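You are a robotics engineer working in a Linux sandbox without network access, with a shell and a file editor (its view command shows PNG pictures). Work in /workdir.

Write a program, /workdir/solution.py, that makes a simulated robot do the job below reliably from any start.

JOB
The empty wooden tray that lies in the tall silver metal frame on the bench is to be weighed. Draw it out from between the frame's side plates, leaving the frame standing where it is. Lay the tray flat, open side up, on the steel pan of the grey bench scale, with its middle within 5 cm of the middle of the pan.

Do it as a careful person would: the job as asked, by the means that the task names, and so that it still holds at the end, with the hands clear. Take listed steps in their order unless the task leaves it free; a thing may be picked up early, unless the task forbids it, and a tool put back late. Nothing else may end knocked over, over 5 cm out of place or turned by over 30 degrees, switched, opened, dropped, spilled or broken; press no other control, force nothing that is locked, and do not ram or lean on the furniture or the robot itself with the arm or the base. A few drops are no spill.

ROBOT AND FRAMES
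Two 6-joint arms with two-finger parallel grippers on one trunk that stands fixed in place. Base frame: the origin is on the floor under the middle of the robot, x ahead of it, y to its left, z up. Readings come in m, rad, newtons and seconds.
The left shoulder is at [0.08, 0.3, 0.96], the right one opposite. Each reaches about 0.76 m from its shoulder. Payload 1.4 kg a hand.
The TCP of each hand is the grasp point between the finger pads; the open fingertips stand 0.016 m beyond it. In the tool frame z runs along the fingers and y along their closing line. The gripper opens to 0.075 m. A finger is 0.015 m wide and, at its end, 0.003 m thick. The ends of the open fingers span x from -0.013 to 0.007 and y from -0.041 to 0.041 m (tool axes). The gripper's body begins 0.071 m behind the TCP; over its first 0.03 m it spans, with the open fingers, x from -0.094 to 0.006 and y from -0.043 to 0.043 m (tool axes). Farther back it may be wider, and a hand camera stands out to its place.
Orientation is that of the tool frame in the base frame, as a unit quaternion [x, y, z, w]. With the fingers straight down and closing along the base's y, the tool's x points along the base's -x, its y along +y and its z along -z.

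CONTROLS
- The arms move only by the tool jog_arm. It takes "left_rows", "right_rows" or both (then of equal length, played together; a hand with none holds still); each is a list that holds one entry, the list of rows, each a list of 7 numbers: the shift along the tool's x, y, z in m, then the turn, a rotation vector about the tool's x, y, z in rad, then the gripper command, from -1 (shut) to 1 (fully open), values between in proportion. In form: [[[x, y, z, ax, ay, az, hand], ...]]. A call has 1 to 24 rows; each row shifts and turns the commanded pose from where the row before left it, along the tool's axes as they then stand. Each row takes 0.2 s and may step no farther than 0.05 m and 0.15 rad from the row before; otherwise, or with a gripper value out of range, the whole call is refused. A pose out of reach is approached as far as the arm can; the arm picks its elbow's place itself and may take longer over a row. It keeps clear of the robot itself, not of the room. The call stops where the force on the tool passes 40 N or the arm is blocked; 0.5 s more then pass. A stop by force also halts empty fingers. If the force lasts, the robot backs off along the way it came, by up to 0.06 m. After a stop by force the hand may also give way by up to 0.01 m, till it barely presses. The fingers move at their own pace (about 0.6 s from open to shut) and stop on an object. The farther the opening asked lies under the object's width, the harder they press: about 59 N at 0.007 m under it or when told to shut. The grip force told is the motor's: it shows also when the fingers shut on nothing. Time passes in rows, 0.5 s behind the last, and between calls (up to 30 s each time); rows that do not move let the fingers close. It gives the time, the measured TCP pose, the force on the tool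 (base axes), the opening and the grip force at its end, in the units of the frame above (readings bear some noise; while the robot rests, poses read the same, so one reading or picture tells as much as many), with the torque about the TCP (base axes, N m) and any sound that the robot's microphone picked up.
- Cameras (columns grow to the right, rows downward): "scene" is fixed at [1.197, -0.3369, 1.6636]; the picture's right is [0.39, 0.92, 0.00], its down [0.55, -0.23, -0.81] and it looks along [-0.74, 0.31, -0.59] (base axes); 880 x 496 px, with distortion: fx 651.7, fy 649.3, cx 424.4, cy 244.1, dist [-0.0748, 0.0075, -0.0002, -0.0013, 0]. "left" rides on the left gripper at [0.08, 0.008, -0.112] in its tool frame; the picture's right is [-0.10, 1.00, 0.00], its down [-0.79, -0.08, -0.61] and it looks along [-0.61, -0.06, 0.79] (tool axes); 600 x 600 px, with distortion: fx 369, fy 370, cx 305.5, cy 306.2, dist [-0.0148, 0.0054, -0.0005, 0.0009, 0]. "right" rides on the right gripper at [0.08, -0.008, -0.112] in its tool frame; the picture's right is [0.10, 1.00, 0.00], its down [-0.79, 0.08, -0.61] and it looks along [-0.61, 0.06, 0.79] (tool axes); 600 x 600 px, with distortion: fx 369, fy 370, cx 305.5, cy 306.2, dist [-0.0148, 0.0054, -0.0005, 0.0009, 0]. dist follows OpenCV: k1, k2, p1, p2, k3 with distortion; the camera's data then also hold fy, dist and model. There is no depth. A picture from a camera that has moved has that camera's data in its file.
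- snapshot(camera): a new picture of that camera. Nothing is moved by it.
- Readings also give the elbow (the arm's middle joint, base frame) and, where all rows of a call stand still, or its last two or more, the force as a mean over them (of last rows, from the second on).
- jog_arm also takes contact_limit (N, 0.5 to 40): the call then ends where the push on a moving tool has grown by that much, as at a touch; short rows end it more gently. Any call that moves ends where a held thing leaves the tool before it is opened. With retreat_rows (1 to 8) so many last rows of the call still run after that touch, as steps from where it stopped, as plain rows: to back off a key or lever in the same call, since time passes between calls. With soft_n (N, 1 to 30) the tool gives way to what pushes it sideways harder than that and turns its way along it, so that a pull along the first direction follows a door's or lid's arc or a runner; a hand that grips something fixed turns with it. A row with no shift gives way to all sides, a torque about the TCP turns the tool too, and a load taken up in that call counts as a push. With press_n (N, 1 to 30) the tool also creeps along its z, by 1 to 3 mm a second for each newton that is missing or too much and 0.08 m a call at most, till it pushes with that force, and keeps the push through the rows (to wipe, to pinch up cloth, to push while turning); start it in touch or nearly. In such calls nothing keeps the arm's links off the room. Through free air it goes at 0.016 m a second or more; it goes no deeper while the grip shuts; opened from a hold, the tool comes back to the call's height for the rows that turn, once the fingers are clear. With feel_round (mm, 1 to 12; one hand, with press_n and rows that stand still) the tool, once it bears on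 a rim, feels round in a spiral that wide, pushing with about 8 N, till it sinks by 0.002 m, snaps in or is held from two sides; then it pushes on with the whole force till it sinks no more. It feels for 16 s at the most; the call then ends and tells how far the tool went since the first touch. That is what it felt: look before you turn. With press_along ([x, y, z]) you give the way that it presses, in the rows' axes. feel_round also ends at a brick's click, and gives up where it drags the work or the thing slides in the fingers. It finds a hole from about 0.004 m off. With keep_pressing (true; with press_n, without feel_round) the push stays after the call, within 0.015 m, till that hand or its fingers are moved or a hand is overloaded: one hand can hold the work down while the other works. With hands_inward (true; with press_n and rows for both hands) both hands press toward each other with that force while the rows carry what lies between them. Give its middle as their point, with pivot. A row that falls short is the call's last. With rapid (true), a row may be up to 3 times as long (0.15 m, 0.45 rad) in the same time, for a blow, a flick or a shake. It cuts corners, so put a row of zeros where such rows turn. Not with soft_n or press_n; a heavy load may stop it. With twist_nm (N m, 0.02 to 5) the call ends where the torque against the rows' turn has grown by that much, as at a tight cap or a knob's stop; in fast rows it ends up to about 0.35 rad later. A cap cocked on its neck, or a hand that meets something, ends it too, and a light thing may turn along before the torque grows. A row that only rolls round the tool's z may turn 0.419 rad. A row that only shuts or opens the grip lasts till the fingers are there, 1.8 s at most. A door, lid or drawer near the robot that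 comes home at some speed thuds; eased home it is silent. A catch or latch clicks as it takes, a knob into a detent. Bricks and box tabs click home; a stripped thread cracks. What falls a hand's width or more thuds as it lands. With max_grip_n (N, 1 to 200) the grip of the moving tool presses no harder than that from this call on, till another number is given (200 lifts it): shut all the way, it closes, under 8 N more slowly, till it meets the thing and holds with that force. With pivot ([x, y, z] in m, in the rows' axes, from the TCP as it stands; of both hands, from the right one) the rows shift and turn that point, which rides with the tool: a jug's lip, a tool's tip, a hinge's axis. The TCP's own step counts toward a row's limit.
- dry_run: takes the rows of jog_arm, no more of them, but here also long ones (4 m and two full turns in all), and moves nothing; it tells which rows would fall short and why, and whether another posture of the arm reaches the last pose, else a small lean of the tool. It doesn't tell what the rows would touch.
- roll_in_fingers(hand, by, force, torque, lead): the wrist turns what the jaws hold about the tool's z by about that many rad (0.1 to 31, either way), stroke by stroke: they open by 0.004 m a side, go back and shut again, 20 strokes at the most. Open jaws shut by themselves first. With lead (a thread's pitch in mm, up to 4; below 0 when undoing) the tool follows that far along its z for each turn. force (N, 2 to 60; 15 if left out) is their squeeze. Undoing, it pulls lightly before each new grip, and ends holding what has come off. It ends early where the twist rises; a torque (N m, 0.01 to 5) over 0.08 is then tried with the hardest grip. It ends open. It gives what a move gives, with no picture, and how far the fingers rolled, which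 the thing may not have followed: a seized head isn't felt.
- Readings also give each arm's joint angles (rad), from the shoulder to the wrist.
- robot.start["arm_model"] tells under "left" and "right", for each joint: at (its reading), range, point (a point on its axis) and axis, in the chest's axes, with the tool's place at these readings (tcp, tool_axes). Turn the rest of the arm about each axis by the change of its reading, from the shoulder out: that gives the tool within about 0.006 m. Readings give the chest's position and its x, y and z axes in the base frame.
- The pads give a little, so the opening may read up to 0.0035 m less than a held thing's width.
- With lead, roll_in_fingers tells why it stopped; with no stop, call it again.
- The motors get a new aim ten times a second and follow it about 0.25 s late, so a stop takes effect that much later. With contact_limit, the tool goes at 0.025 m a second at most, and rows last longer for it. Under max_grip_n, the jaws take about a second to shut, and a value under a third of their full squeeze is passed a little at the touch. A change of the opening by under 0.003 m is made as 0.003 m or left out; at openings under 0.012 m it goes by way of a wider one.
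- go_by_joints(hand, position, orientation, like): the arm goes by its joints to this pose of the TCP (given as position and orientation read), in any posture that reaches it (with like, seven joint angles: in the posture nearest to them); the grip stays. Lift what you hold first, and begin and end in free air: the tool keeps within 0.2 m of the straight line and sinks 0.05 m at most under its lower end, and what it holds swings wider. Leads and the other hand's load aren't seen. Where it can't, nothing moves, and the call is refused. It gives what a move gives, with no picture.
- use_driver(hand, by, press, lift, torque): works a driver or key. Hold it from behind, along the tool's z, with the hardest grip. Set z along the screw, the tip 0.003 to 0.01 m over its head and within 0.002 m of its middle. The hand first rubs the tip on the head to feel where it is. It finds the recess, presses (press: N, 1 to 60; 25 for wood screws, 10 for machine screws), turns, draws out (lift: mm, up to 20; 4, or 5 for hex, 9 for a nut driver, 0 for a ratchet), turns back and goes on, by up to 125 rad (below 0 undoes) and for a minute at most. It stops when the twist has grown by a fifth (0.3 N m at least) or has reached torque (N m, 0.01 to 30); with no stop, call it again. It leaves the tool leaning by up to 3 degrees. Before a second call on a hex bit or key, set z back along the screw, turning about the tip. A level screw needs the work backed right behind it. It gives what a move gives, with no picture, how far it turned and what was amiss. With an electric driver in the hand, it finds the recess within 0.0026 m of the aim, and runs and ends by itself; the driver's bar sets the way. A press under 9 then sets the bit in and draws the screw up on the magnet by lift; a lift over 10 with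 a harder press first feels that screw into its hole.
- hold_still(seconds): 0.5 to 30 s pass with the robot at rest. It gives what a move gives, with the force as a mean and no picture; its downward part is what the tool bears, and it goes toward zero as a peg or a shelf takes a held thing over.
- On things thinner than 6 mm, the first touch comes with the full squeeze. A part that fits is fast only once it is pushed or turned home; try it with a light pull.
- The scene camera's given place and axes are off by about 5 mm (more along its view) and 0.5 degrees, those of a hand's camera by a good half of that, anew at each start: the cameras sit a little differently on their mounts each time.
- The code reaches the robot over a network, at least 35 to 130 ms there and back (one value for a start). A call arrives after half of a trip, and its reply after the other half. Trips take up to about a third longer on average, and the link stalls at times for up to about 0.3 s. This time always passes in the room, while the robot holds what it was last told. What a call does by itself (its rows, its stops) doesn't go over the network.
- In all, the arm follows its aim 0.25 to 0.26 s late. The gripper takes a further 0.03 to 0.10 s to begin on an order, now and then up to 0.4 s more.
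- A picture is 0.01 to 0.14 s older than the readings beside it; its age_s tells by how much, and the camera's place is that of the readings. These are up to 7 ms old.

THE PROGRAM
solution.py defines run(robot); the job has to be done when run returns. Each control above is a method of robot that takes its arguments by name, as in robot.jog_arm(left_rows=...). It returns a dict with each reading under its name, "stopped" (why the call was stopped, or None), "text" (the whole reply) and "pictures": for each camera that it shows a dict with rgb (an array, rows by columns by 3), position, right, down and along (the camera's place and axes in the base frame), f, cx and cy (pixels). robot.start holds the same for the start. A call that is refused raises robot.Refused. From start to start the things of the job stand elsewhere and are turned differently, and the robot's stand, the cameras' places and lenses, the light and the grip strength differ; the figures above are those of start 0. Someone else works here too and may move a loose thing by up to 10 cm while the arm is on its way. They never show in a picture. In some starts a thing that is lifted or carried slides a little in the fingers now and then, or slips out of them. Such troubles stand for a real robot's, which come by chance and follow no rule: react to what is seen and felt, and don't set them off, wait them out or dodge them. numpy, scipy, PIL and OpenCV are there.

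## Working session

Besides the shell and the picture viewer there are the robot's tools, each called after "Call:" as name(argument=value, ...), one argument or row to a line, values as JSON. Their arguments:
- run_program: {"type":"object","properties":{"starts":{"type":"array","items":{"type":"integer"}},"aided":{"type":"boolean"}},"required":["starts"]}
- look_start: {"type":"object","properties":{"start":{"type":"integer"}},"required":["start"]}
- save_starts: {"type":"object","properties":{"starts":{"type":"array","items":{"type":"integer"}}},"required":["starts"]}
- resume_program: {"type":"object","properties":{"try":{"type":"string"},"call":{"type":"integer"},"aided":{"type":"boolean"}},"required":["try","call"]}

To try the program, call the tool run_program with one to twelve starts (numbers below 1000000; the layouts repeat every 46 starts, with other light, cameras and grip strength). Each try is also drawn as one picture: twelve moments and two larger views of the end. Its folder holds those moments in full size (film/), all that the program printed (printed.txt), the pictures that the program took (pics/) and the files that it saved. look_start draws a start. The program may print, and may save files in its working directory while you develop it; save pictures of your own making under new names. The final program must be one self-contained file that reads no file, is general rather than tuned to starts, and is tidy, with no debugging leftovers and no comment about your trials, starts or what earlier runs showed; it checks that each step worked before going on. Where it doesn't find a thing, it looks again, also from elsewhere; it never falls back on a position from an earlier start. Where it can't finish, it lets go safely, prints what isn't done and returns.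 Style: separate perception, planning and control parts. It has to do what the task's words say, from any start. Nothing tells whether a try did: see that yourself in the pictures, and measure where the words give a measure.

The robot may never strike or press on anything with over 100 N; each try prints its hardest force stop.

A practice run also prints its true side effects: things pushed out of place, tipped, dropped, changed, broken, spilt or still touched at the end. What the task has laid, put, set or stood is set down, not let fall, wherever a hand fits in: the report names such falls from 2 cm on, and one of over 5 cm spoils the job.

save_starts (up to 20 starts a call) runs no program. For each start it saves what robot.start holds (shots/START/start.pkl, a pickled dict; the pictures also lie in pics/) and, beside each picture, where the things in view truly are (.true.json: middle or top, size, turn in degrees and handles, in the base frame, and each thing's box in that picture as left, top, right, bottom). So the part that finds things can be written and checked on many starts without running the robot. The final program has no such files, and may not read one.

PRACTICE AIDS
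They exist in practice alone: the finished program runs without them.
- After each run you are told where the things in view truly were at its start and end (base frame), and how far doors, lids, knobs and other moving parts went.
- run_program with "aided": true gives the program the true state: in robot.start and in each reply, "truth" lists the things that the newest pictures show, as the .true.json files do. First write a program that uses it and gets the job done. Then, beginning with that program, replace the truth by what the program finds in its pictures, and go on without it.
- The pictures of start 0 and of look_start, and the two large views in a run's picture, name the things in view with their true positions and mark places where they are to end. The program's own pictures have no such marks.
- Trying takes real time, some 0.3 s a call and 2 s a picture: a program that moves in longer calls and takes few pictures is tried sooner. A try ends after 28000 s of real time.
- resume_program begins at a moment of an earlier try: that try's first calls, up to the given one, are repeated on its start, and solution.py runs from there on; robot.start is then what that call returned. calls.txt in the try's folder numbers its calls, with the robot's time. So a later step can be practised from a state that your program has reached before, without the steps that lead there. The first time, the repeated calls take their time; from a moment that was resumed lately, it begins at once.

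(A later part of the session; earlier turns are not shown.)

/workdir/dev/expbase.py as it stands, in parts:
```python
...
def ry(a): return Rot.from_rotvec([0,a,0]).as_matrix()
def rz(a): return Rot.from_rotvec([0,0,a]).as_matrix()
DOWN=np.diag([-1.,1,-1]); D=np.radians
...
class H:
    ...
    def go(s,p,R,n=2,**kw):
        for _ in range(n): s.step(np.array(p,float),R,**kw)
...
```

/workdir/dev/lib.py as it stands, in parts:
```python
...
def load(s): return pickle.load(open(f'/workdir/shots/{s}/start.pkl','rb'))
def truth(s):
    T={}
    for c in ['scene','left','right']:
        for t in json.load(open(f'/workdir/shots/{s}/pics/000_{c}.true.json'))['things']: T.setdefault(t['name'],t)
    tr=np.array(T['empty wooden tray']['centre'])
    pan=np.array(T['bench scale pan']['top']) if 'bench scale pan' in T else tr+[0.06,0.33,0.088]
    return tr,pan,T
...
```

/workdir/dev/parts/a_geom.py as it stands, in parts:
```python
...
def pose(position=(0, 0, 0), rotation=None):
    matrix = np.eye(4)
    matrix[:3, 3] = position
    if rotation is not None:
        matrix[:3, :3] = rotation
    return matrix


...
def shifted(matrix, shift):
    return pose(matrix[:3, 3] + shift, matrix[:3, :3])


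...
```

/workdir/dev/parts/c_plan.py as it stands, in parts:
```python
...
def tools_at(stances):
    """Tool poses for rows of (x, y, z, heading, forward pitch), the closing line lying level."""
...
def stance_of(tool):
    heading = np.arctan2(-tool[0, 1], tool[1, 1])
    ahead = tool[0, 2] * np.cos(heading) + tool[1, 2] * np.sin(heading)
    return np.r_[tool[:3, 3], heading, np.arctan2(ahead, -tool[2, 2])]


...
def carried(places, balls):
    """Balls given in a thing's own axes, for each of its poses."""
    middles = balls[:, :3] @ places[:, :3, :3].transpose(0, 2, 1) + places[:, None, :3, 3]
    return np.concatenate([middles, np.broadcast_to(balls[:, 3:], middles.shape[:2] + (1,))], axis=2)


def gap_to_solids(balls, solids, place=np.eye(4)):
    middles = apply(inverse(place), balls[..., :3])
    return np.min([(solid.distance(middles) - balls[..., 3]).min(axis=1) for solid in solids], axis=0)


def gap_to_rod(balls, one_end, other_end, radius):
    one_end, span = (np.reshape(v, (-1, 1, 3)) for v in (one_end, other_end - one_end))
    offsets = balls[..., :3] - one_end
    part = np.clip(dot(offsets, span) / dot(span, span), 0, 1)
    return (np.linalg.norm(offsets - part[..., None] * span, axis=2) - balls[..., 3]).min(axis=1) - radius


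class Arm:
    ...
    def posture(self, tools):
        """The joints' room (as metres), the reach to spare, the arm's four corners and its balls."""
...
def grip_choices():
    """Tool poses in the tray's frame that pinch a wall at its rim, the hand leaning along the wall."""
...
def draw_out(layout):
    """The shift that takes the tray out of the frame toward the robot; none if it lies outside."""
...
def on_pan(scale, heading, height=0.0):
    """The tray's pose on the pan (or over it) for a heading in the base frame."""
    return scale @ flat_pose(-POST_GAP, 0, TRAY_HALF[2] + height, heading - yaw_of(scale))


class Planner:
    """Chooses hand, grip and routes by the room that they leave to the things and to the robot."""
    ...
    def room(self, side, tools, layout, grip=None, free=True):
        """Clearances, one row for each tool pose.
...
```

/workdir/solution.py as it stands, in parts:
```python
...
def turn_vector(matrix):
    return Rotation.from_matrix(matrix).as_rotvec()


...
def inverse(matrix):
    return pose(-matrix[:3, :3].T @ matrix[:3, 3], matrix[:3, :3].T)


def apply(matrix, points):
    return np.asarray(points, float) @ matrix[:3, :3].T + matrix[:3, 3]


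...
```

```bash
cd /workdir/dev; cat > t6.py <<'EOF'
from vis import *
import sys
names='play reach upper mast stand bench tL tR frame pan post'.split()
f=lambda r:' '.join(f'{n}:{v*1e3:.0f}' for n,v in zip(names,r) if v<0.035 and n not in('pan',))
for s in map(int,sys.argv[1:]):
    tr,pan,_=L.truth(s); P=Planner(L.load(s))
    lay=Layout(pose([*tr[:2],.88]),pose(pan),pose(tr+[0,0,.0005]))
    print('start',s,tr)
    H=np.radians(np.arange(-90,91,10))
    for side,grip in itertools.product(P.arms,grip_choices()):
        s5=stance_of(grip)
        if abs(s5[3])>.1 or s5[0]>-.09 or s5[4]<.8: continue
        g=lay.tray@grip; sh=draw_out(lay)
        r1=P.room(side,np.array([shifted(g,k*sh) for k in np.linspace(0,1,8)]+[shifted(g,sh+(0,0,FIRST_LIFT))]),lay,grip,False).min(0)
        if r1.min()<-.03: continue
        tools=np.array([on_pan(lay.scale,h,z)@grip for h in H for z in(0,HOVER)])
        r=P.room(side,tools,lay,grip,False).reshape(len(H),2,-1).min(1)
        print(side,s5[:2],round(np.degrees(s5[4])),f(r1),'|| reach',(r[:,1]*500).round().astype(int)[5:16],'post',(r[:,-1]*1e3).round().astype(int)[9:16])
EOF
python3 t6.py 23 1 24 10 19
```

```text
start 23 [ 0.68  -0.276  0.897]
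right [-0.1016  0.0705] 49 bench:17 frame:20 || reach [-293 -247 -201 -159 -121  -89  -64  -46  -37  -38  -49] post [39 36 27 21 29 48 63]
right [-0.0995  0.0705] 52 bench:15 frame:19 || reach [-290 -242 -194 -151 -112  -79  -53  -35  -27  -27  -39] post [39 36 27 21 29 48 63]
right [-0.0971  0.0705] 55 bench:8 frame:17 || reach [-287 -236 -187 -142 -103  -69  -43  -25  -16  -17  -29] post [39 36 27 21 29 48 63]
right [-0.1016 -0.0705] 49 bench:17 frame:20 || reach [-164 -121  -86  -59  -43  -36  -40  -53  -74 -103 -138] post [39 36 27 21 29 48 63]
right [-0.0995 -0.0705] 52 bench:15 frame:19 || reach [-160 -115  -78  -50  -32  -26  -29  -42  -64  -93 -128] post [39 36 27 21 29 48 63]
right [-0.0971 -0.0705] 55 bench:8 frame:17 || reach [-157 -109  -69  -40  -23  -16  -19  -32  -54  -83 -119] post [39 36 27 21 29 48 63]
start 1 [ 0.63  -0.241  0.897]
right [-0.1016  0.0705] 49 bench:17 frame:20 || reach [-290 -244 -198 -155 -115  -80  -52  -30  -18  -14  -21] post [39 36 27 21 29 48 63]
right [-0.0995  0.0705] 52 bench:15 frame:19 || reach [-288 -240 -192 -147 -106  -70  -41  -20   -7   -3  -10] post [39 36 27 21 29 48 63]
right [-0.0971  0.0705] 55 bench:8 frame:17 || reach [-286 -236 -186 -139  -97  -60  -31   -9    4    7    0] post [39 36 27 21 29 48 63]
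right [-0.1016 -0.0705] 49 bench:17 frame:20 || reach [-161 -117  -78  -47  -26  -16  -15  -24  -42  -68 -100] post [39 36 27 21 29 48 63]
right [-0.0995 -0.0705] 52 bench:15 frame:19 || reach [-159 -112  -71  -38  -16   -5   -4  -13  -31  -57  -91] post [39 36 27 21 29 48 63]
right [-0.0971 -0.0705] 55 bench:8 frame:17 || reach [-157 -107  -63  -29   -7    5    6   -3  -21  -48  -81] post [39 36 27 21 29 48 63]
start 24 [ 0.665 -0.18   0.897]
left [-0.0995  0.0705] 52 reach:-15 bench:15 frame:19 || reach [ -38   -5   20   38   46   44   31    8  -26  -68 -115] post [39 36 27 21 29 48 63]
left [-0.0971  0.0705] 55 reach:1 bench:8 frame:17 || reach [ -29    5   31   48   57   54   41   17  -18  -63 -113] post [39 36 27 21 29 48 63]
right [-0.1016  0.0705] 49 bench:17 frame:20 || reach [-356 -309 -263 -218 -177 -141 -111  -89  -74  -68  -72] post [39 36 27 21 29 48 63]
right [-0.0995  0.0705] 52 bench:15 frame:19 || reach [-354 -305 -257 -210 -168 -132 -101  -78  -63  -58  -62] post [39 36 27 21 29 48 63]
right [-0.0971  0.0705] 55 bench:8 frame:17 || reach [-353 -301 -250 -203 -160 -122  -91  -68  -53  -47  -52] post [39 36 27 21 29 48 63]
right [-0.1016 -0.0705] 49 bench:17 frame:20 || reach [-225 -180 -139 -107  -84  -71  -68  -75  -91 -115 -145] post [39 36 27 21 29 48 63]
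right [-0.0995 -0.0705] 52 bench:15 frame:19 || reach [-223 -175 -132  -98  -74  -61  -58  -64  -80 -104 -136] post [39 36 27 21 29 48 63]
right [-0.0971 -0.0705] 55 bench:8 frame:17 || reach [-222 -171 -125  -90  -65  -51  -48  -54  -70  -95 -126] post [39 36 27 21 29 48 63]
start 10 [ 0.46  -0.08   0.897]
left [-0.1016  0.0705] 49 mast:16 stand:34 bench:17 frame:20 || reach [ 91 125 154 176 190 194 188 171 144 109  72] post [39 36 27 21 29 48 63]
left [-0.0995  0.0705] 52 mast:17 stand:34 bench:17 frame:19 || reach [ 99 135 165 187 201 205 198 180 151 114  74] post [39 36 27 21 29 48 63]
left [-0.0971  0.0705] 55 mast:20 stand:34 bench:17 frame:17 || reach [107 144 175 198 212 216 209 190 158 118  76] post [39 36 27 21 29 48 63]
left [-0.1016 -0.0705] 49 play:31 stand:34 bench:17 tR:35 frame:20 || reach [177 190 194 187 171 147 116  80  41   1 -39] post [39 36 27 21 29 48 63]
left [-0.0995 -0.0705] 52 play:31 stand:34 bench:17 frame:19 || reach [186 201 205 198 182 157 125  88  47   4 -38] post [39 36 27 21 29 48 63]
left [-0.0971 -0.0705] 55 play:31 stand:34 bench:17 frame:17 || reach [196 212 216 209 193 167 135  96  53   8 -36] post [39 36 27 21 29 48 63]
right [-0.1016  0.0705] 49 mast:16 stand:34 bench:17 frame:20 || reach [-345 -305 -262 -216 -170 -127  -87  -53  -25   -5    7] post [39 36 27 21 29 48 63]
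right [-0.0995  0.0705] 52 mast:17 stand:34 bench:17 frame:19 || reach [-347 -306 -260 -211 -164 -119  -78  -43  -15    6   18] post [39 36 27 21 29 48 63]
right [-0.0971  0.0705] 55 mast:20 stand:34 bench:17 frame:17 || reach [-349 -306 -258 -207 -157 -110  -69  -33   -4   17   28] post [39 36 27 21 29 48 63]
right [-0.1016 -0.0705] 49 stand:34 bench:17 frame:20 || reach [-223 -179 -133  -89  -51  -21   -1    9    8   -2  -21] post [39 36 27 21 29 48 63]
right [-0.0995 -0.0705] 52 stand:34 bench:17 frame:19 || reach [-225 -179 -131  -84  -43  -12    9   19   19    9  -10] post [39 36 27 21 29 48 63]
right [-0.0971 -0.0705] 55 stand:34 bench:17 frame:17 || reach [-226 -179 -128  -79  -36   -3   19   30   30   19    0] post [39 36 27 21 29 48 63]
start 19 [0.494 0.12  0.897]
left [-0.1016  0.0705] 49 upper:29 stand:34 bench:17 tL:35 frame:20 || reach [-45  -3  37  74 106 131 148 155 153 141 117] post [39 36 27 21 29 48 63]
left [-0.0995  0.0705] 52 upper:25 stand:34 bench:15 tL:30 frame:19 || reach [-41   3  45  84 116 142 159 167 164 151 126] post [39 36 27 21 29 48 63]
left [-0.0971  0.0705] 55 upper:21 stand:34 bench:8 tL:26 frame:17 || reach [-37   9  54  93 126 152 170 178 175 161 135] post [39 36 27 21 29 48 63]
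left [-0.1016 -0.0705] 49 stand:34 bench:17 frame:20 || reach [ 69 104 132 149 156 152 139 117  89  54  15] post [39 36 27 21 29 48 63]
left [-0.0995 -0.0705] 52 stand:34 bench:15 frame:19 || reach [ 74 112 141 160 167 163 150 128  98  62  22] post [39 36 27 21 29 48 63]
left [-0.0971 -0.0705] 55 stand:34 bench:8 frame:17 || reach [ 79 120 151 170 178 175 161 139 108  71  29] post [39 36 27 21 29 48 63]
right [-0.1016  0.0705] 49 play:9 reach:0 stand:34 bench:17 tL:-0 frame:20 || reach [-539 -499 -455 -408 -361 -315 -273 -236 -205 -181 -164] post [39 36 27 21 29 48 63]
right [-0.0995  0.0705] 52 play:13 reach:13 stand:34 bench:15 tL:-2 frame:19 || reach [-541 -500 -454 -404 -355 -308 -265 -227 -195 -170 -153] post [39 36 27 21 29 48 63]
right [-0.0971  0.0705] 55 play:17 reach:24 stand:34 bench:8 tL:-3 frame:17 || reach [-543 -501 -453 -401 -349 -300 -256 -218 -186 -161 -143] post [39 36 27 21 29 48 63]
right [-0.1016 -0.0705] 49 stand:34 bench:17 frame:20 || reach [-414 -369 -322 -276 -234 -200 -175 -160 -155 -159 -173] post [39 36 27 21 29 48 63]
right [-0.0995 -0.0705] 52 stand:34 bench:15 frame:19 || reach [-417 -370 -321 -272 -228 -192 -166 -150 -145 -149 -162] post [39 36 27 21 29 48 63]
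right [-0.0971 -0.0705] 55 stand:34 bench:8 frame:17 || reach [-419 -371 -320 -268 -221 -184 -157 -141 -135 -139 -152] post [39 36 27 21 29 48 63]
```

```bash
cd /workdir/dev; cat > e3.py <<'EOF'

def run(robot):
    P=Planner(robot.start); L=H(robot,'left')
    def rows_to(p,R):
        p0,R0=L.pose(); return [[list(map(float,np.r_[R0.T@(np.array(p)-p0),Rot.from_matrix(R0.T@R).as_rotvec(),1.0]))]]
    def mine(p,R):
        r=P.room('left',pose(p,R)[None],Layout(None,None,None))[0]; return (r*1e3).round()
    R=ry(-D(50))@DOWN
    L.go([0.25,0.3,1.12],R,2)
    for x in (0.60,0.62,0.63,0.64,0.65,0.66):
        r=robot.dry_run(left_rows=rows_to([x,0.3,1.1],R)); print(x,mine([x,.3,1.1],R),r['text'][:400],[k for k in r])
    L.go([0.22,0.0,0.93],R,2)
    for x in (0.16,0.15,0.14,0.13,0.12,0.11):
        r=robot.dry_run(left_rows=rows_to([x,-0.01,0.912],R)); print(x,mine([x,-.01,.912],R),r['text'][:400])
    for x in (0.16,0.145,0.135):
        L.go([x,-0.01,0.912],R,1); print(L.last['text'][:200])
    L.go([0.22,0.0,1.0],R,2)
    L.go([0.2,0.2,0.95],R,2)
    for x in (0.18,0.17,0.16,0.15,0.14):
        r=robot.dry_run(left_rows=rows_to([x,0.19,0.912],R)); print(x,mine([x,.19,.912],R),r['text'][:400])
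    L.go([0.25,0.35,1.12],R,2)
    R2=rz(D(80))@R
    L.go([0.15,0.75,1.15],R2,2); print(mine([.15,.75,1.15],R2))
    L.go([0.15,0.92,1.15],R2,1); print(mine([.15,.92,1.15],R2),L.last['text'][:500], L.last['left_joint angles'],mine(*L.pose()))
    L.go([0.15,0.75,1.15],R2,1)
    L.go([0.15,0.75,1.15],R2,1)
EOF
cat parts/*.py expbase.py e3.py > ../solution.py; cat ../runs/005_start18/calls.txt | head -30
```

```text
1 1.2 s jog_arm
2 3.8 s jog_arm
3 4.7 s jog_arm
4 4.8 s snapshot
5 7.0 s jog_arm
6 7.8 s jog_arm
7 7.9 s snapshot
8 9.7 s jog_arm
9 10.5 s jog_arm
10 10.7 s snapshot
11 12.8 s jog_arm
12 12.9 s snapshot
13 13.6 s snapshot
14 15.2 s jog_arm
15 15.3 s snapshot
16 17.7 s jog_arm
17 17.8 s snapshot
18 19.9 s jog_arm
19 20.1 s snapshot
20 22.2 s jog_arm
21 22.4 s snapshot
22 23.0 s snapshot
23 25.1 s jog_arm
24 25.2 s snapshot
25 25.8 s snapshot
26 28.5 s hold_still
27 31.8 s jog_arm
28 33.7 s jog_arm
29 33.8 s snapshot
30 34.4 s snapshot
```

Call:
run_program(
  starts=[9],
  aided=true,
)

```text
start 9: the program ran to its end; ended at 23 s after 36 calls; force stops 0; side effects: none; picture: runs/007_start9/film.png
truly, at the start (base frame, m): empty wooden tray middle [0.675, -0.13, 0.897], turned -90.0 degrees; bench scale pan top [0.735, 0.2, 0.985], turned -90.0 degrees; right bench drawer middle [0.499, -0.3, 0.752], slid to 0.0 (shut 0.0, open 0.36); bench scale tare button middle [0.541, 0.14, 0.944], slid to -0.0 (shut 0.0, open 0.002); left bench drawer middle [0.499, 0.6, 0.752], slid to 0.0 (shut 0.0, open 0.36); bench scale middle [0.715, 0.2, 1.06], turned -90.0 degrees; brass cartridge middle [0.737, -0.41, 0.893], turned 3.0 degrees
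truly, at the end (base frame, m): empty wooden tray middle [0.675, -0.13, 0.897], turned -90.0 degrees; bench scale pan top [0.735, 0.2, 0.985], turned -90.0 degrees; right bench drawer middle [0.499, -0.3, 0.752], slid to 0.0 (shut 0.0, open 0.36); bench scale tare button middle [0.541, 0.14, 0.944], slid to -0.0 (shut 0.0, open 0.002); brass cartridge middle [0.737, -0.41, 0.893], turned 3.0 degrees
truly, parts that move: right bench drawer slides from 0 (shut) to 360 (open) mm: 0 at the start, 0 to 0 on the way, 0 at the end; bench scale tare button slides from 0 (shut) to 2 (open) mm: -0 at the start, -0 to -0 on the way, -0 at the end; left bench drawer slides from 0 (shut) to 360 (open) mm: 0 at the start, 0 to 0 on the way, 0 at the end
5] M [0.04, -0.03, 0.05] open 0.0749 []
t 15.8 err mm [-1.5 -0.4 -1.1] deg [-0.2076  0.3537 -0.0968] F [0.1, 0.0, 2.5] M [0.0, 0.03, 0.0] open 0.0749 []
0.18 [ 78. 670.  29. 153.  49.  76.  35. 377.] every row is in reach
0.17 [ 81. 662.  28. 143.  49.  86.  35. 376.] every row is in reach
0.16 [ 79. 655.  23. 135.  49.  96.  30. 375.] every row is in reach
0.15 [ 63. 647.  19. 127.  49. 106.  26. 375.] left hand would fall short: row 1 (row 1: the arm would meet the robot's body; short by 0.007 m and 0.0 rad; no clear posture reaches the last pose from here; it does with the tool turned by [-0.122, 0.192, -0.14] rad about the base axes)
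0.14 [ 45. 640.  16. 121.  49. 116.  24. 377.] left hand would fall short: row 1 (row 1: the arm would meet the robot's body; short by 0.019 m and 0.0 rad; no clear posture reaches the last pose from here; it does with the tool turned by [0.122, 0.175, 0.14] rad about the base axes)
t 17.0 err mm [ -48.5 -140.2 -166.6] deg [0.6162 0.2016 0.0344] F [-1.9, -1.0, -2.9] M [-0.02, -0.06, 0.03] open 0.0749 []
t 17.8 err mm [ -48.3 -139.9 -166.2] deg [0.4637 0.0977 0.0898] F [-1.0, -0.6, -2.0] M [-0.09, -0.03, 0.05] open 0.0749 []
t 18.6 err mm [  51.7 -539.9 -196.2] deg [  0.3175   0.4049 -79.9097] F [-2.0, -0.7, -3.0] M [-0.06, -0.05, 0.05] open 0.0749 []
t 19.4 err mm [  51.7 -540.  -196.1] deg [  0.3175   0.4049 -79.9097] F [-1.1, -2.1, -1.5] M [-0.04, -0.06, 0.04] open 0.0749 []
[115.  88. 182. 585. 290. 257. 306. 842.]
t 20.9 err mm [  76.  -700.2 -189.5] deg [  0.513    1.0752 -77.0009] F [-2.6, 0.9, -4.7] M [0.02, -0.06, 0.05] open 0.0749 []
[  41. -144.  204.  750.  324.  200.  455. 1011.] time: 20.9
left_position: [0.226, 0.2198, 0.9605]
left_orientation: [-0.02, 0.908, 0.019, 0.419]
left_force: [-2.6, 0.9, -4.7]
left_moment: [0.02, -0.06, 0.05]
left_opening: 0.0749
left_gripper_force: 0.1
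left_joint angles: [0.909, -0.859, 0.0, 2.546, 0.873, 2.253, 0.742]
left_elbow: [-0.0501, 0.442, 1.133]
right_position: [0.3068, -0.2998, 0.8845]
right_orientation: [0.0, 1.0, 0.004, 0.004]
right_force: [-0.1, 0.2, -0.3]
right_moment: [-0.05, 0.0, 0.0]
right_opening: 0.0749
right_gripper_force: [0.909, -0.859, 0.0, 2.546, 0.873, 2.253, 0.742] [102. 613.  10. 200.  97.  67.  18. 417.]
t 21.7 err mm [  76.1 -525.1 -186.6] deg [  0.1779   0.5786 -75.8595] F [1.6, 0.2, 0.9] M [-0.06, 0.03, -0.07] open 0.0749 []
t 22.5 err mm [  76.2 -524.6 -186.2] deg [  0.2434   0.4196 -75.7539] F [-0.1, -1.2, -1.7] M [-0.09, -0.03, 0.04] open 0.0749 []
```

```bash
cd /workdir; cut -c1-330 runs/007_start9/printed.txt | head -70
```

```text
t 2.4 err mm [ 1.7 -0.5 -3.2] deg [-0.1039  0.3056 -0.0485] F [-0.1, 0.9, -2.7] M [0.01, -0.07, -0.04] open 0.0749 []
t 3.2 err mm [-0.2 -0.3  0.8] deg [ 0.1039 -0.0546  0.0484] F [0.7, 1.2, -3.2] M [0.0, -0.08, -0.09] open 0.0749 []
0.6 [134.  52. 197. 543. 283. 207. 356. 645.] every row is in reach ['stopped', 'text', 'every row is in reach', 'truth', 'pictures']
0.62 [117.  22. 183. 561. 303. 207. 375. 657.] every row is in reach ['stopped', 'text', 'every row is in reach', 'truth', 'pictures']
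0.63 [ 86.   7. 169. 570. 313. 207. 385. 662.] every row is in reach ['stopped', 'text', 'every row is in reach', 'truth', 'pictures']
0.64 [ 41.  -9. 154. 578. 323. 196. 394. 668.] left hand would fall short: row 1 (row 1: the arm can't take that pose from this posture; short by 0.006 m and 0.0 rad; no clear posture reaches the last pose from here; it does with the tool turned by [0.122, -0.192, 0.14] rad about the base axes) ['stopped', 'text', 'left hand wou
0.65 [ 41. -24. 162. 587. 333. 194. 404. 674.] left hand would fall short: row 1 (row 1: the arm can't take that pose from this posture; short by 0.016 m and 0.0 rad; no clear posture reaches the last pose from here; it does with the tool turned by [0.122, -0.192, 0.14] rad about the base axes) ['stopped', 'text', 'left hand wou
0.66 [ 41. -40. 170. 596. 343. 192. 413. 680.] left hand would fall short: row 1 (row 1: the arm can't take that pose from this posture; short by 0.026 m and 0.0 rad; no clear posture reaches the last pose from here; it does with the tool turned by [0.0, -0.262, 0.0] rad about the base axes) ['stopped', 'text', 'left hand would 
t 6.7 err mm [-1.8  3.4  1.4] deg [0.4641 0.3056 0.0899] F [1.4, 5.8, 0.1] M [0.08, 0.1, -0.08] open 0.0749 []
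t 7.5 err mm [-0.3 -0.9  0.4] deg [-0.3045  0.0977  0.1108] F [-0.1, 2.8, -1.1] M [0.0, 0.03, -0.02] open 0.0749 []
0.16 [ 99. 364. 160.  26.  49.  96. 210. 175.] every row is in reach
0.15 [ 89. 359. 159.  16.  49. 106. 211. 175.] every row is in reach
0.14 [ 79. 353. 157.   6.  49. 116. 212. 176.] every row is in reach
0.13 [ 69. 348. 156.  -4.  49. 126. 213. 177.] left hand would fall short: row 1 (row 1: the arm would meet the robot's body; short by 0.013 m and 0.0 rad; no clear posture reaches the last pose from here; it does with the tool turned by [-0.175, 0.0, -0.209] rad about the base axes)
0.12 [ 59. 341. 154. -14.  49. 136. 215. 179.] left hand would fall short: row 1 (row 1: the arm would meet the robot's body; short by 0.022 m and 0.0 rad; no clear posture reaches the last pose from here; it does with the tool turned by [-0.332, 0.0, -0.401] rad about the base axes)
0.11 [ 50. 334. 153. -24.  49. 146. 216. 182.] left hand would fall short: row 1 (row 1: the arm would meet the robot's body; short by 0.032 m and 0.0 rad; no clear posture reaches the last pose from here; it does with the tool turned by [-0.332, 0.0, -0.401] rad about the base axes)
t 9.1 err mm [ 0.7 -0.6 -1.7] deg [-0.1522  0.0977  0.0554] F [2.7, 5.0, -1.0] M [0.03, 0.09, -0.04] open 0.0749 []
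time: 9.1
left_position: [0.1607, -0.0106, 0.9103]
left_orientation: [-0.001, 0.907, -0.001, 0.422]
left_force: [2.7, 5.0, -1.0]
left_moment: [0.03, 0.09, -0.04]
left_opening: 0.0749
left_gripper_forc
t 10.1 err mm [0.2 0.2 0.5] deg [-0.1522  0.0977  0.0554] F [1.0, 0.6, 0.0] M [-0.02, 0.11, 0.02] open 0.0749 []
time: 10.1
left_position: [0.1452, -0.0098, 0.9125]
left_orientation: [-0.001, 0.907, -0.001, 0.422]
left_force: [1.0, 0.6, 0.0]
left_moment: [-0.02, 0.11, 0.02]
left_opening: 0.0749
left_gripper_forc
t 10.9 err mm [ 8.5 -0.2  0.3] deg [ 0.0968  0.0977 -0.2076] F [1.9, 4.9, -0.7] M [0.0, 0.08, -0.03] open 0.0749 []
time: 10.9
left_position: [0.1435, -0.0102, 0.9123]
left_orientation: [0.002, 0.907, 0.0, 0.422]
left_force: [1.9, 4.9, -0.7]
left_moment: [0.0, 0.08, -0.03]
left_opening: 0.0749
left_gripper_force: 0
t 12.3 err mm [-1.7 -1.2 -2.1] deg [ 0.5606 -1.1828 -0.1178] F [-0.1, 0.7, -2.0] M [-0.07, -0.09, 0.06] open 0.0749 []
t 13.1 err mm [0.  0.6 0.6] deg [0.0554 0.2016 0.1523] F [-0.6, 1.9, -2.8] M [-0.02, -0.12, 0.02] open 0.0749 []
t 15.0 err mm [ 3.3 -1.7  4.8] deg [-1.1775 -0.207   0.0835] F [-3.3, -2.7, 2.5] M [0.04, -0.03, 0.05] open 0.0749 []
t 15.8 err mm [-1.5 -0.4 -1.1] deg [-0.2076  0.3537 -0.0968] F [0.1, 0.0, 2.5] M [0.0, 0.03, 0.0] open 0.0749 []
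0.18 [ 78. 670.  29. 153.  49.  76.  35. 377.] every row is in reach
0.17 [ 81. 662.  28. 143.  49.  86.  35. 376.] every row is in reach
0.16 [ 79. 655.  23. 135.  49.  96.  30. 375.] every row is in reach
0.15 [ 63. 647.  19. 127.  49. 106.  26. 375.] left hand would fall short: row 1 (row 1: the arm would meet the robot's body; short by 0.007 m and 0.0 rad; no clear posture reaches the last pose from here; it does with the tool turned by [-0.122, 0.192, -0.14] rad about the base axes)
0.14 [ 45. 640.  16. 121.  49. 116.  24. 377.] left hand would fall short: row 1 (row 1: the arm would meet the robot's body; short by 0.019 m and 0.0 rad; no clear posture reaches the last pose from here; it does with the tool turned by [0.122, 0.175, 0.14] rad about the base axes)
t 17.0 err mm [ -48.5 -140.2 -166.6] deg [0.6162 0.2016 0.0344] F [-1.9, -1.0, -2.9] M [-0.02, -0.06, 0.03] open 0.0749 []
t 17.8 err mm [ -48.3 -139.9 -166.2] deg [0.4637 0.0977 0.0898] F [-1.0, -0.6, -2.0] M [-0.09, -0.03, 0.05] open 0.0749 []
t 18.6 err mm [  51.7 -539.9 -196.2] deg [  0.3175   0.4049 -79.9097] F [-2.0, -0.7, -3.0] M [-0.06, -0.05, 0.05] open 0.0749 []
t 19.4 err mm [  51.7 -540.  -196.1] deg [  0.3175   0.4049 -79.9097] F [-1.1, -2.1, -1.5] M [-0.04, -0.06, 0.04] open 0.0749 []
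[115.  88. 182. 585. 290. 257. 306. 842.]
t 20.9 err mm [  76.  -700.2 -189.5] deg [  0.513    1.0752 -77.0009] F [-2.6, 0.9, -4.7] M [0.02, -0.06, 0.05] open 0.0749 []
[  41. -144.  204.  750.  324.  200.  455. 1011.] time: 20.9
left_position: [0.226, 0.2198, 0.9605]
left_orientation: [-0.02, 0.908, 0.019, 0.419]
left_force: [-2.6, 0.9, -4.7]
left_moment: [0.02, -0.06, 0.05]
left_opening: 0.0749
left_gripper_force: 0.1
left_joint angles: [0.909, -0.859, 0.0, 2.546, 0.873, 2.253, 0.742]
left_elbow: [-0.0501, 0.442, 1.133]
right_position: [0.3068, -0.2998, 0.8845]
right_orientation: [0.0, 1.0, 0.004, 0.004]
right_force: [-0.1, 0.2, -0.3]
right_moment: [-0.05, 0.0, 0.0]
right_opening: 0.0749
right_gripper_force: [0.909, -0.859, 0.0, 2.546, 0.873, 2.253, 0.742] [102. 613.  10. 200.  97.  67.  18. 417.]
```

```bash
cd /workdir/dev; cat > e4.py <<'EOF'

def run(robot):
    import re
    P=Planner(robot.start); L=H(robot,'left'); Rr=H(robot,'right'); rng=np.random.default_rng(0)
    p,R=Rr.pose(); Rr.go(p+[0,0,.1],R,1); t=P.arms['right'].rest; Rr.go(t[:3,3],t[:3,:3],2)
    L.g=-0.9
    R=ry(-D(45))@DOWN
    L.go([0.3,0.3,1.0],R,1); L.go([0.38,0.12,1.06],R,2)
    here=pose(*L.pose()); out=[]
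    def row(a,b):
        d=inverse(a)@b; return list(map(float,np.r_[d[:3,3],turn_vector(d[:3,:3]),-0.9]))
    while len(out)<500:
        st=np.array([rng.uniform(.2,.42),rng.uniform(-.25,.5),rng.uniform(.9,1.15),rng.uniform(-.9,1.2),rng.uniform(.45,1.0)])
        a=tools_at(st)[0]
        if P.room('left',a[None],Layout(None,None,None))[0][[0,1,2,3,4,6,7]].min()<0.04: continue
        tgt=[(.06,.3),(.06,.3),(.06,.3),(-.06,0),(.06,-.3)][rng.integers(5)]
        cam=apply(a,(.08,0,-.112)); d=np.r_[tgt+rng.normal(size=2)*.05-cam[:2],rng.normal()*.03]
        b=shifted(a,d)
        r=robot.dry_run(left_rows=[[row(here,a),row(a,b)]])
        out.append((a,b,r['text']))
    pickle.dump(out,open('dry.pkl','wb'))
EOF
cat parts/*.py expbase.py e4.py > ../solution.py
```

```text
(no output)
```

Call:
run_program(
  starts=[9],
  aided=true,
)

```text
start 9: the program ran to its end; ended at 52 s after 506 calls; force stops 0; side effects: none; picture: runs/008_start9/film.png
truly, at the start (base frame, m): empty wooden tray middle [0.675, -0.13, 0.897], turned -90.0 degrees; bench scale pan top [0.735, 0.2, 0.985], turned -90.0 degrees; right bench drawer middle [0.499, -0.3, 0.752], slid to 0.0 (shut 0.0, open 0.36); bench scale tare button middle [0.541, 0.14, 0.944], slid to -0.0 (shut 0.0, open 0.002); left bench drawer middle [0.499, 0.6, 0.752], slid to 0.0 (shut 0.0, open 0.36); bench scale middle [0.715, 0.2, 1.06], turned -90.0 degrees; brass cartridge middle [0.737, -0.41, 0.893], turned 3.0 degrees
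truly, at the end (base frame, m): empty wooden tray middle [0.675, -0.13, 0.897], turned -90.0 degrees; bench scale pan top [0.735, 0.2, 0.985], turned -90.0 degrees; bench scale tare button middle [0.541, 0.14, 0.944], slid to -0.0 (shut 0.0, open 0.002); bench scale middle [0.715, 0.2, 1.06], turned -90.0 degrees; metal frame middle [0.675, -0.13, 1.045], turned -90.0 degrees
truly, parts that move: right bench drawer slides from 0 (shut) to 360 (open) mm: 0 at the start, 0 to 0 on the way, 0 at the end; bench scale tare button slides from 0 (shut) to 2 (open) mm: -0 at the start, -0 to -0 on the way, -0 at the end; left bench drawer slides from 0 (shut) to 360 (open) mm: 0 at the start, 0 to 0 on the way, 0 at the end
t 1.4 err mm [-1.2 -0.3 -5.4] deg [-0.1141  1.0318 -0.1109] F [-0.5, -0.3, -3.3] M [0.0, -0.09, -0.04] open 0.0749 []
t 3.8 err mm [-1.6084  2.5529  3.1   ] deg [ 0.1371 -0.3548  0.6769] F [-2.0, 5.5, -5.0] M [-0.02, 0.12, 0.0] open 0.0749 []
t 4.6 err mm [1.2916 0.2529 3.3   ] deg [-0.3211 -0.8956 -0.1828] F [0.5, 1.1, 0.8] M [0.03, 0.03, 0.04] open 0.0749 []
t 6.6 err mm [ 0.  -0.1  0.8] deg [ 0.0438  0.2273 -0.1058] F [1.0, 0.4, 2.4] M [0.0, 0.04, -0.04] open 0.004 []
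t 8.5 err mm [-1.1 -0.8 -2.3] deg [-0.3177 -0.178  -0.1316] F [-2.9, 3.9, -4.0] M [-0.05, -0.02, -0.1] open 0.004 []
t 9.3 err mm [-0.1 -0.4  1.5] deg [-0.4054 -0.178   0.0802] F [-2.5, 2.7, -2.8] M [-0.07, -0.04, -0.04] open 0.004 []
```

```bash
cd /workdir/dev; cat > t7.py <<'EOF'
from vis import *
import pickle,re,collections
D=pickle.load(open('../runs/008_start9/dry.pkl','rb')); P=Planner(L.load(9)); A=P.arms['left']
print(collections.Counter(re.sub(r'-?\d+\.\d+','#',t)[:130] for _,_,t in D).most_common(8))
B=[]
for a,b,t in D:
    m=re.search(r"short: row 2 \(row 2: the arm would meet the robot's body; short by ([\d.]+) m and ([\d.]+)",t)
    if m:
        d=b[:3,3]-a[:3,3]; n=np.linalg.norm(d); B.append(shifted(b,-d/n*float(m[1])))
B=np.array(B); pickle.dump(B,open('bound.pkl','wb'))
r=P.room('left',B,Layout(None,None,None))[:,[2,3,4,6,7]]; k=r.argmin(1)
for i,n in enumerate('upper mast stand tL tR'.split()):
    if (k==i).any(): print(n,(k==i).sum(),(np.percentile(r[k==i,i],[0,10,25,50,75,90,100])*1e3).round())
o=np.argsort(-r.min(1))
for i in o[:25]: print((r[i]*1e3).round(),stance_of(B[i]),apply(B[i],(.08,0,-.112)))
EOF
python3 t7.py
```

```text
[('every row is in reach', 162), ("left hand would fall short: row 2 (row 2: the arm would meet the robot's body; short by # m and # rad; no clear posture reaches th", 141), ('left hand would fall short: row 2 (row 2: joint 4 at its end (1 is at the shoulder); short by # m and # rad; no clear posture reac', 118), ("left hand would fall short: row 2 (row 2: the arm can't take that pose from this posture; short by # m and # rad; no clear posture", 21), ("left hand would fall short: row 2 (row 2: the arm would meet the robot's body; short by # m and # rad; another posture of the arm ", 21), ('left hand would fall short: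 row 2 (row 2: joint 6 at its end (1 is at the shoulder); short by # m and # rad; no clear posture reac', 13), ('left hand would fall short: row 2 (row 2: the arm would meet the other arm; short by # m and # rad; no clear posture reaches the l', 8), ('left hand would fall short: row 2 (row 2: joint 4 at its end (1 is at the shoulder); short by # m and # rad; another posture of th', 7)]
upper 101 [-18.  -6.   2.   7.  10.  13.  22.]
mast 41 [-15.  -6.   1.   8.  11.  21.  31.]
stand 1 [13. 13. 13. 13. 13. 13. 13.]
tL 19 [-11. -10.  -9.   2.  10.  13.  16.]
[129.  31. 131. 152. 271.] [ 0.0943  0.0746  0.9954 -0.1215  0.6785] [-0.0373  0.0906  1.0324]
[147.  26. 200. 179. 264.] [ 0.1336  0.0421  1.0773 -0.2917  0.991 ] [0.0019 0.0816 1.0717]
[116.  24.  81. 146. 259.] [ 0.1249  0.0686  0.9438 -0.0186  0.8937] [-0.0125  0.0712  0.9516]
[ 22. 205.  34.  22. 419.] [ 0.2378  0.2058  0.8878 -0.0303  0.833 ] [0.1012 0.21   0.9039]
[146.  21.  93. 156. 217.] [ 0.1113 -0.008   0.9665 -0.6467  0.9703] [0.0015 0.0749 0.9637]
[136.  21. 151. 170. 258.] [ 0.135   0.0488  1.029  -0.177   0.9972] [-0.0003  0.073   1.0226]
[ 20. 198.  38.  22. 407.] [ 0.2289  0.1887  0.9069 -0.132   0.9338] [0.0924 0.2068 0.9092]
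[147.  20.  90. 157. 200.] [ 0.0977 -0.0309  0.9686 -0.8401  0.9993] [0.0059 0.0715 0.9619]
[ 16. 256.  96.  26. 471.] [0.2801 0.2639 0.9652 0.1707 0.9393] [0.1445 0.2405 0.9667]
[ 17. 290.  52.  16. 510.] [0.2869 0.2967 0.926  0.1305 0.9723] [0.1505 0.2788 0.923 ]
[ 16. 226.  69.  23. 409.] [ 0.2457  0.1639  0.9424 -0.4148  0.965 ] [0.1197 0.2193 0.9404]
[ 15. 218.  68.  22. 397.] [ 0.2332  0.1577  0.9065 -0.4461  0.7131] [0.1125 0.2155 0.9388]
[ 15. 284.  69.  22. 499.] [0.2853 0.3061 0.9218 0.2785 0.8282] [0.154  0.2685 0.9386]
[ 17. 202.  39.  15. 441.] [0.1904 0.2734 0.9039 0.4783 0.4565] [0.0828 0.2176 0.9691]
[ 15. 206.  59.  22. 372.] [ 0.2139  0.1328  0.9228 -0.6001  0.8208] [0.1013 0.2099 0.9406]
[ 14. 309.  65.  20. 527.] [0.27   0.3738 0.9176 0.5955 0.8226] [0.157  0.2973 0.9352]
[ 14. 184. 111.  22. 399.] [ 0.2125  0.1823  0.9856 -0.1704  0.9777] [0.0769 0.2056 0.9818]
[ 14. 298.  79.  22. 512.] [0.2699 0.3572 0.923  0.5941 0.763 ] [0.1579 0.2816 0.9486]
[ 13. 287.  72.  20. 501.] [0.26   0.352  0.9108 0.6418 0.7313] [0.1524 0.2715 0.9407]
[157.  13.  61. 227. 169.] [ 0.136  -0.0061  0.9252  0.1611  0.6379] [ 0.0067 -0.0271  0.9675]
[ 13. 271. 108.  21. 486.] [0.2598 0.3339 0.9795 0.5953 0.9526] [0.1458 0.2567 0.9792]
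[ 13. 260.  55.  14. 427.] [ 0.249   0.1768  0.9138 -0.6333  0.8641] [0.1385 0.258  0.9256]
[ 16. 197.  13.  24. 412.] [0.2341 0.2531 0.8744 0.4934 0.8877] [0.1132 0.188  0.8831]
[167.  12. 193. 195. 204.] [ 0.0786 -0.0057  1.0572 -0.6827  0.7252] [-0.0255  0.0789  1.0879]
[ 12. 275.  81.  20. 489.] [0.2527 0.3435 0.9202 0.6707 0.7321] [0.1474 0.26   0.95  ]
```

```bash
cd /workdir/dev; cat > t8.py <<'EOF'
from vis import *
import pickle
from scipy.optimize import least_squares
B=pickle.load(open('bound.pkl','rb')); P=Planner(L.load(9)); A=P.arms['left']
play,reach,(sh,el,kn,wr),arm=A.posture(B)
def gaps(p):
    cx,cy,cz,ru,rt,zt,mx,rm,rs,rw=p
    balls=HAND_BALLS[:-2].copy(); balls=np.r_[balls,[[cx,cy,cz,0.021]]]
    w=arm[:,4:].copy(); w[...,3]=rw
    o=np.concatenate([carried(B,balls),w],1)
    return np.stack([gap_to_rod(o,sh,el,ru),gap_to_rod(o,A.turret-(0,0,.11),A.turret+(0,0,zt),rt),gap_to_rod(o,np.array([mx,0,.85]),np.array([mx,0,1.8]),rm),gap_to_solids(o,[STAND])-rs],1)
p0=np.array([.085,.008,-.119,.04,.05,0,-.06,.035,.01,.035])
r=least_squares(lambda p:np.r_[gaps(p).min(1),0.1*(p-p0)],p0,loss='soft_l1',f_scale=.004,diff_step=1e-3,x_scale=.01)
print(r.x); g=gaps(r.x); k=g.argmin(1)
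for i in range(4):
    if (k==i).any(): print(i,(k==i).sum(),(np.percentile(g[k==i,i],[0,10,25,50,75,90,100])*1e3).round())
cam=np.array([apply(b,r.x[:3]) for b in B])
import matplotlib; matplotlib.use('Agg'); import matplotlib.pyplot as plt
f,ax=plt.subplots(1,2,figsize=(14,7)); s=ax[0].scatter(cam[:,0],cam[:,1],c=cam[:,2]); plt.colorbar(s); ax[0].set_aspect(1); ax[0].grid()
m=cam[:,1]>.13
s=ax[1].scatter(np.linalg.norm(cam[m,:2]-(.06,.3),axis=1),cam[m,2],c=g.min(1)[m]); plt.colorbar(s); ax[1].grid(); plt.savefig('a.png')
EOF
python3 t8.py
```

```text
[ 0.0827  0.0108 -0.1266  0.0432  0.051   0.0023 -0.0543  0.0298  0.01    0.0446]
0 112 [-33.  -4.  -2.   0.   2.   3.   6.]
1 9 [-5. -2. -1. -0.  0.  5.  8.]
2 41 [-8. -6. -2.  0.  3.  5. 14.]Traceback (most recent call last):
  File "/workdir/dev/t8.py", line 18, in <module>
    import matplotlib; matplotlib.use('Agg'); import matplotlib.pyplot as plt
    ^^^^^^^^^^^^^^^^^
ModuleNotFoundError: No module named 'matplotlib'
```

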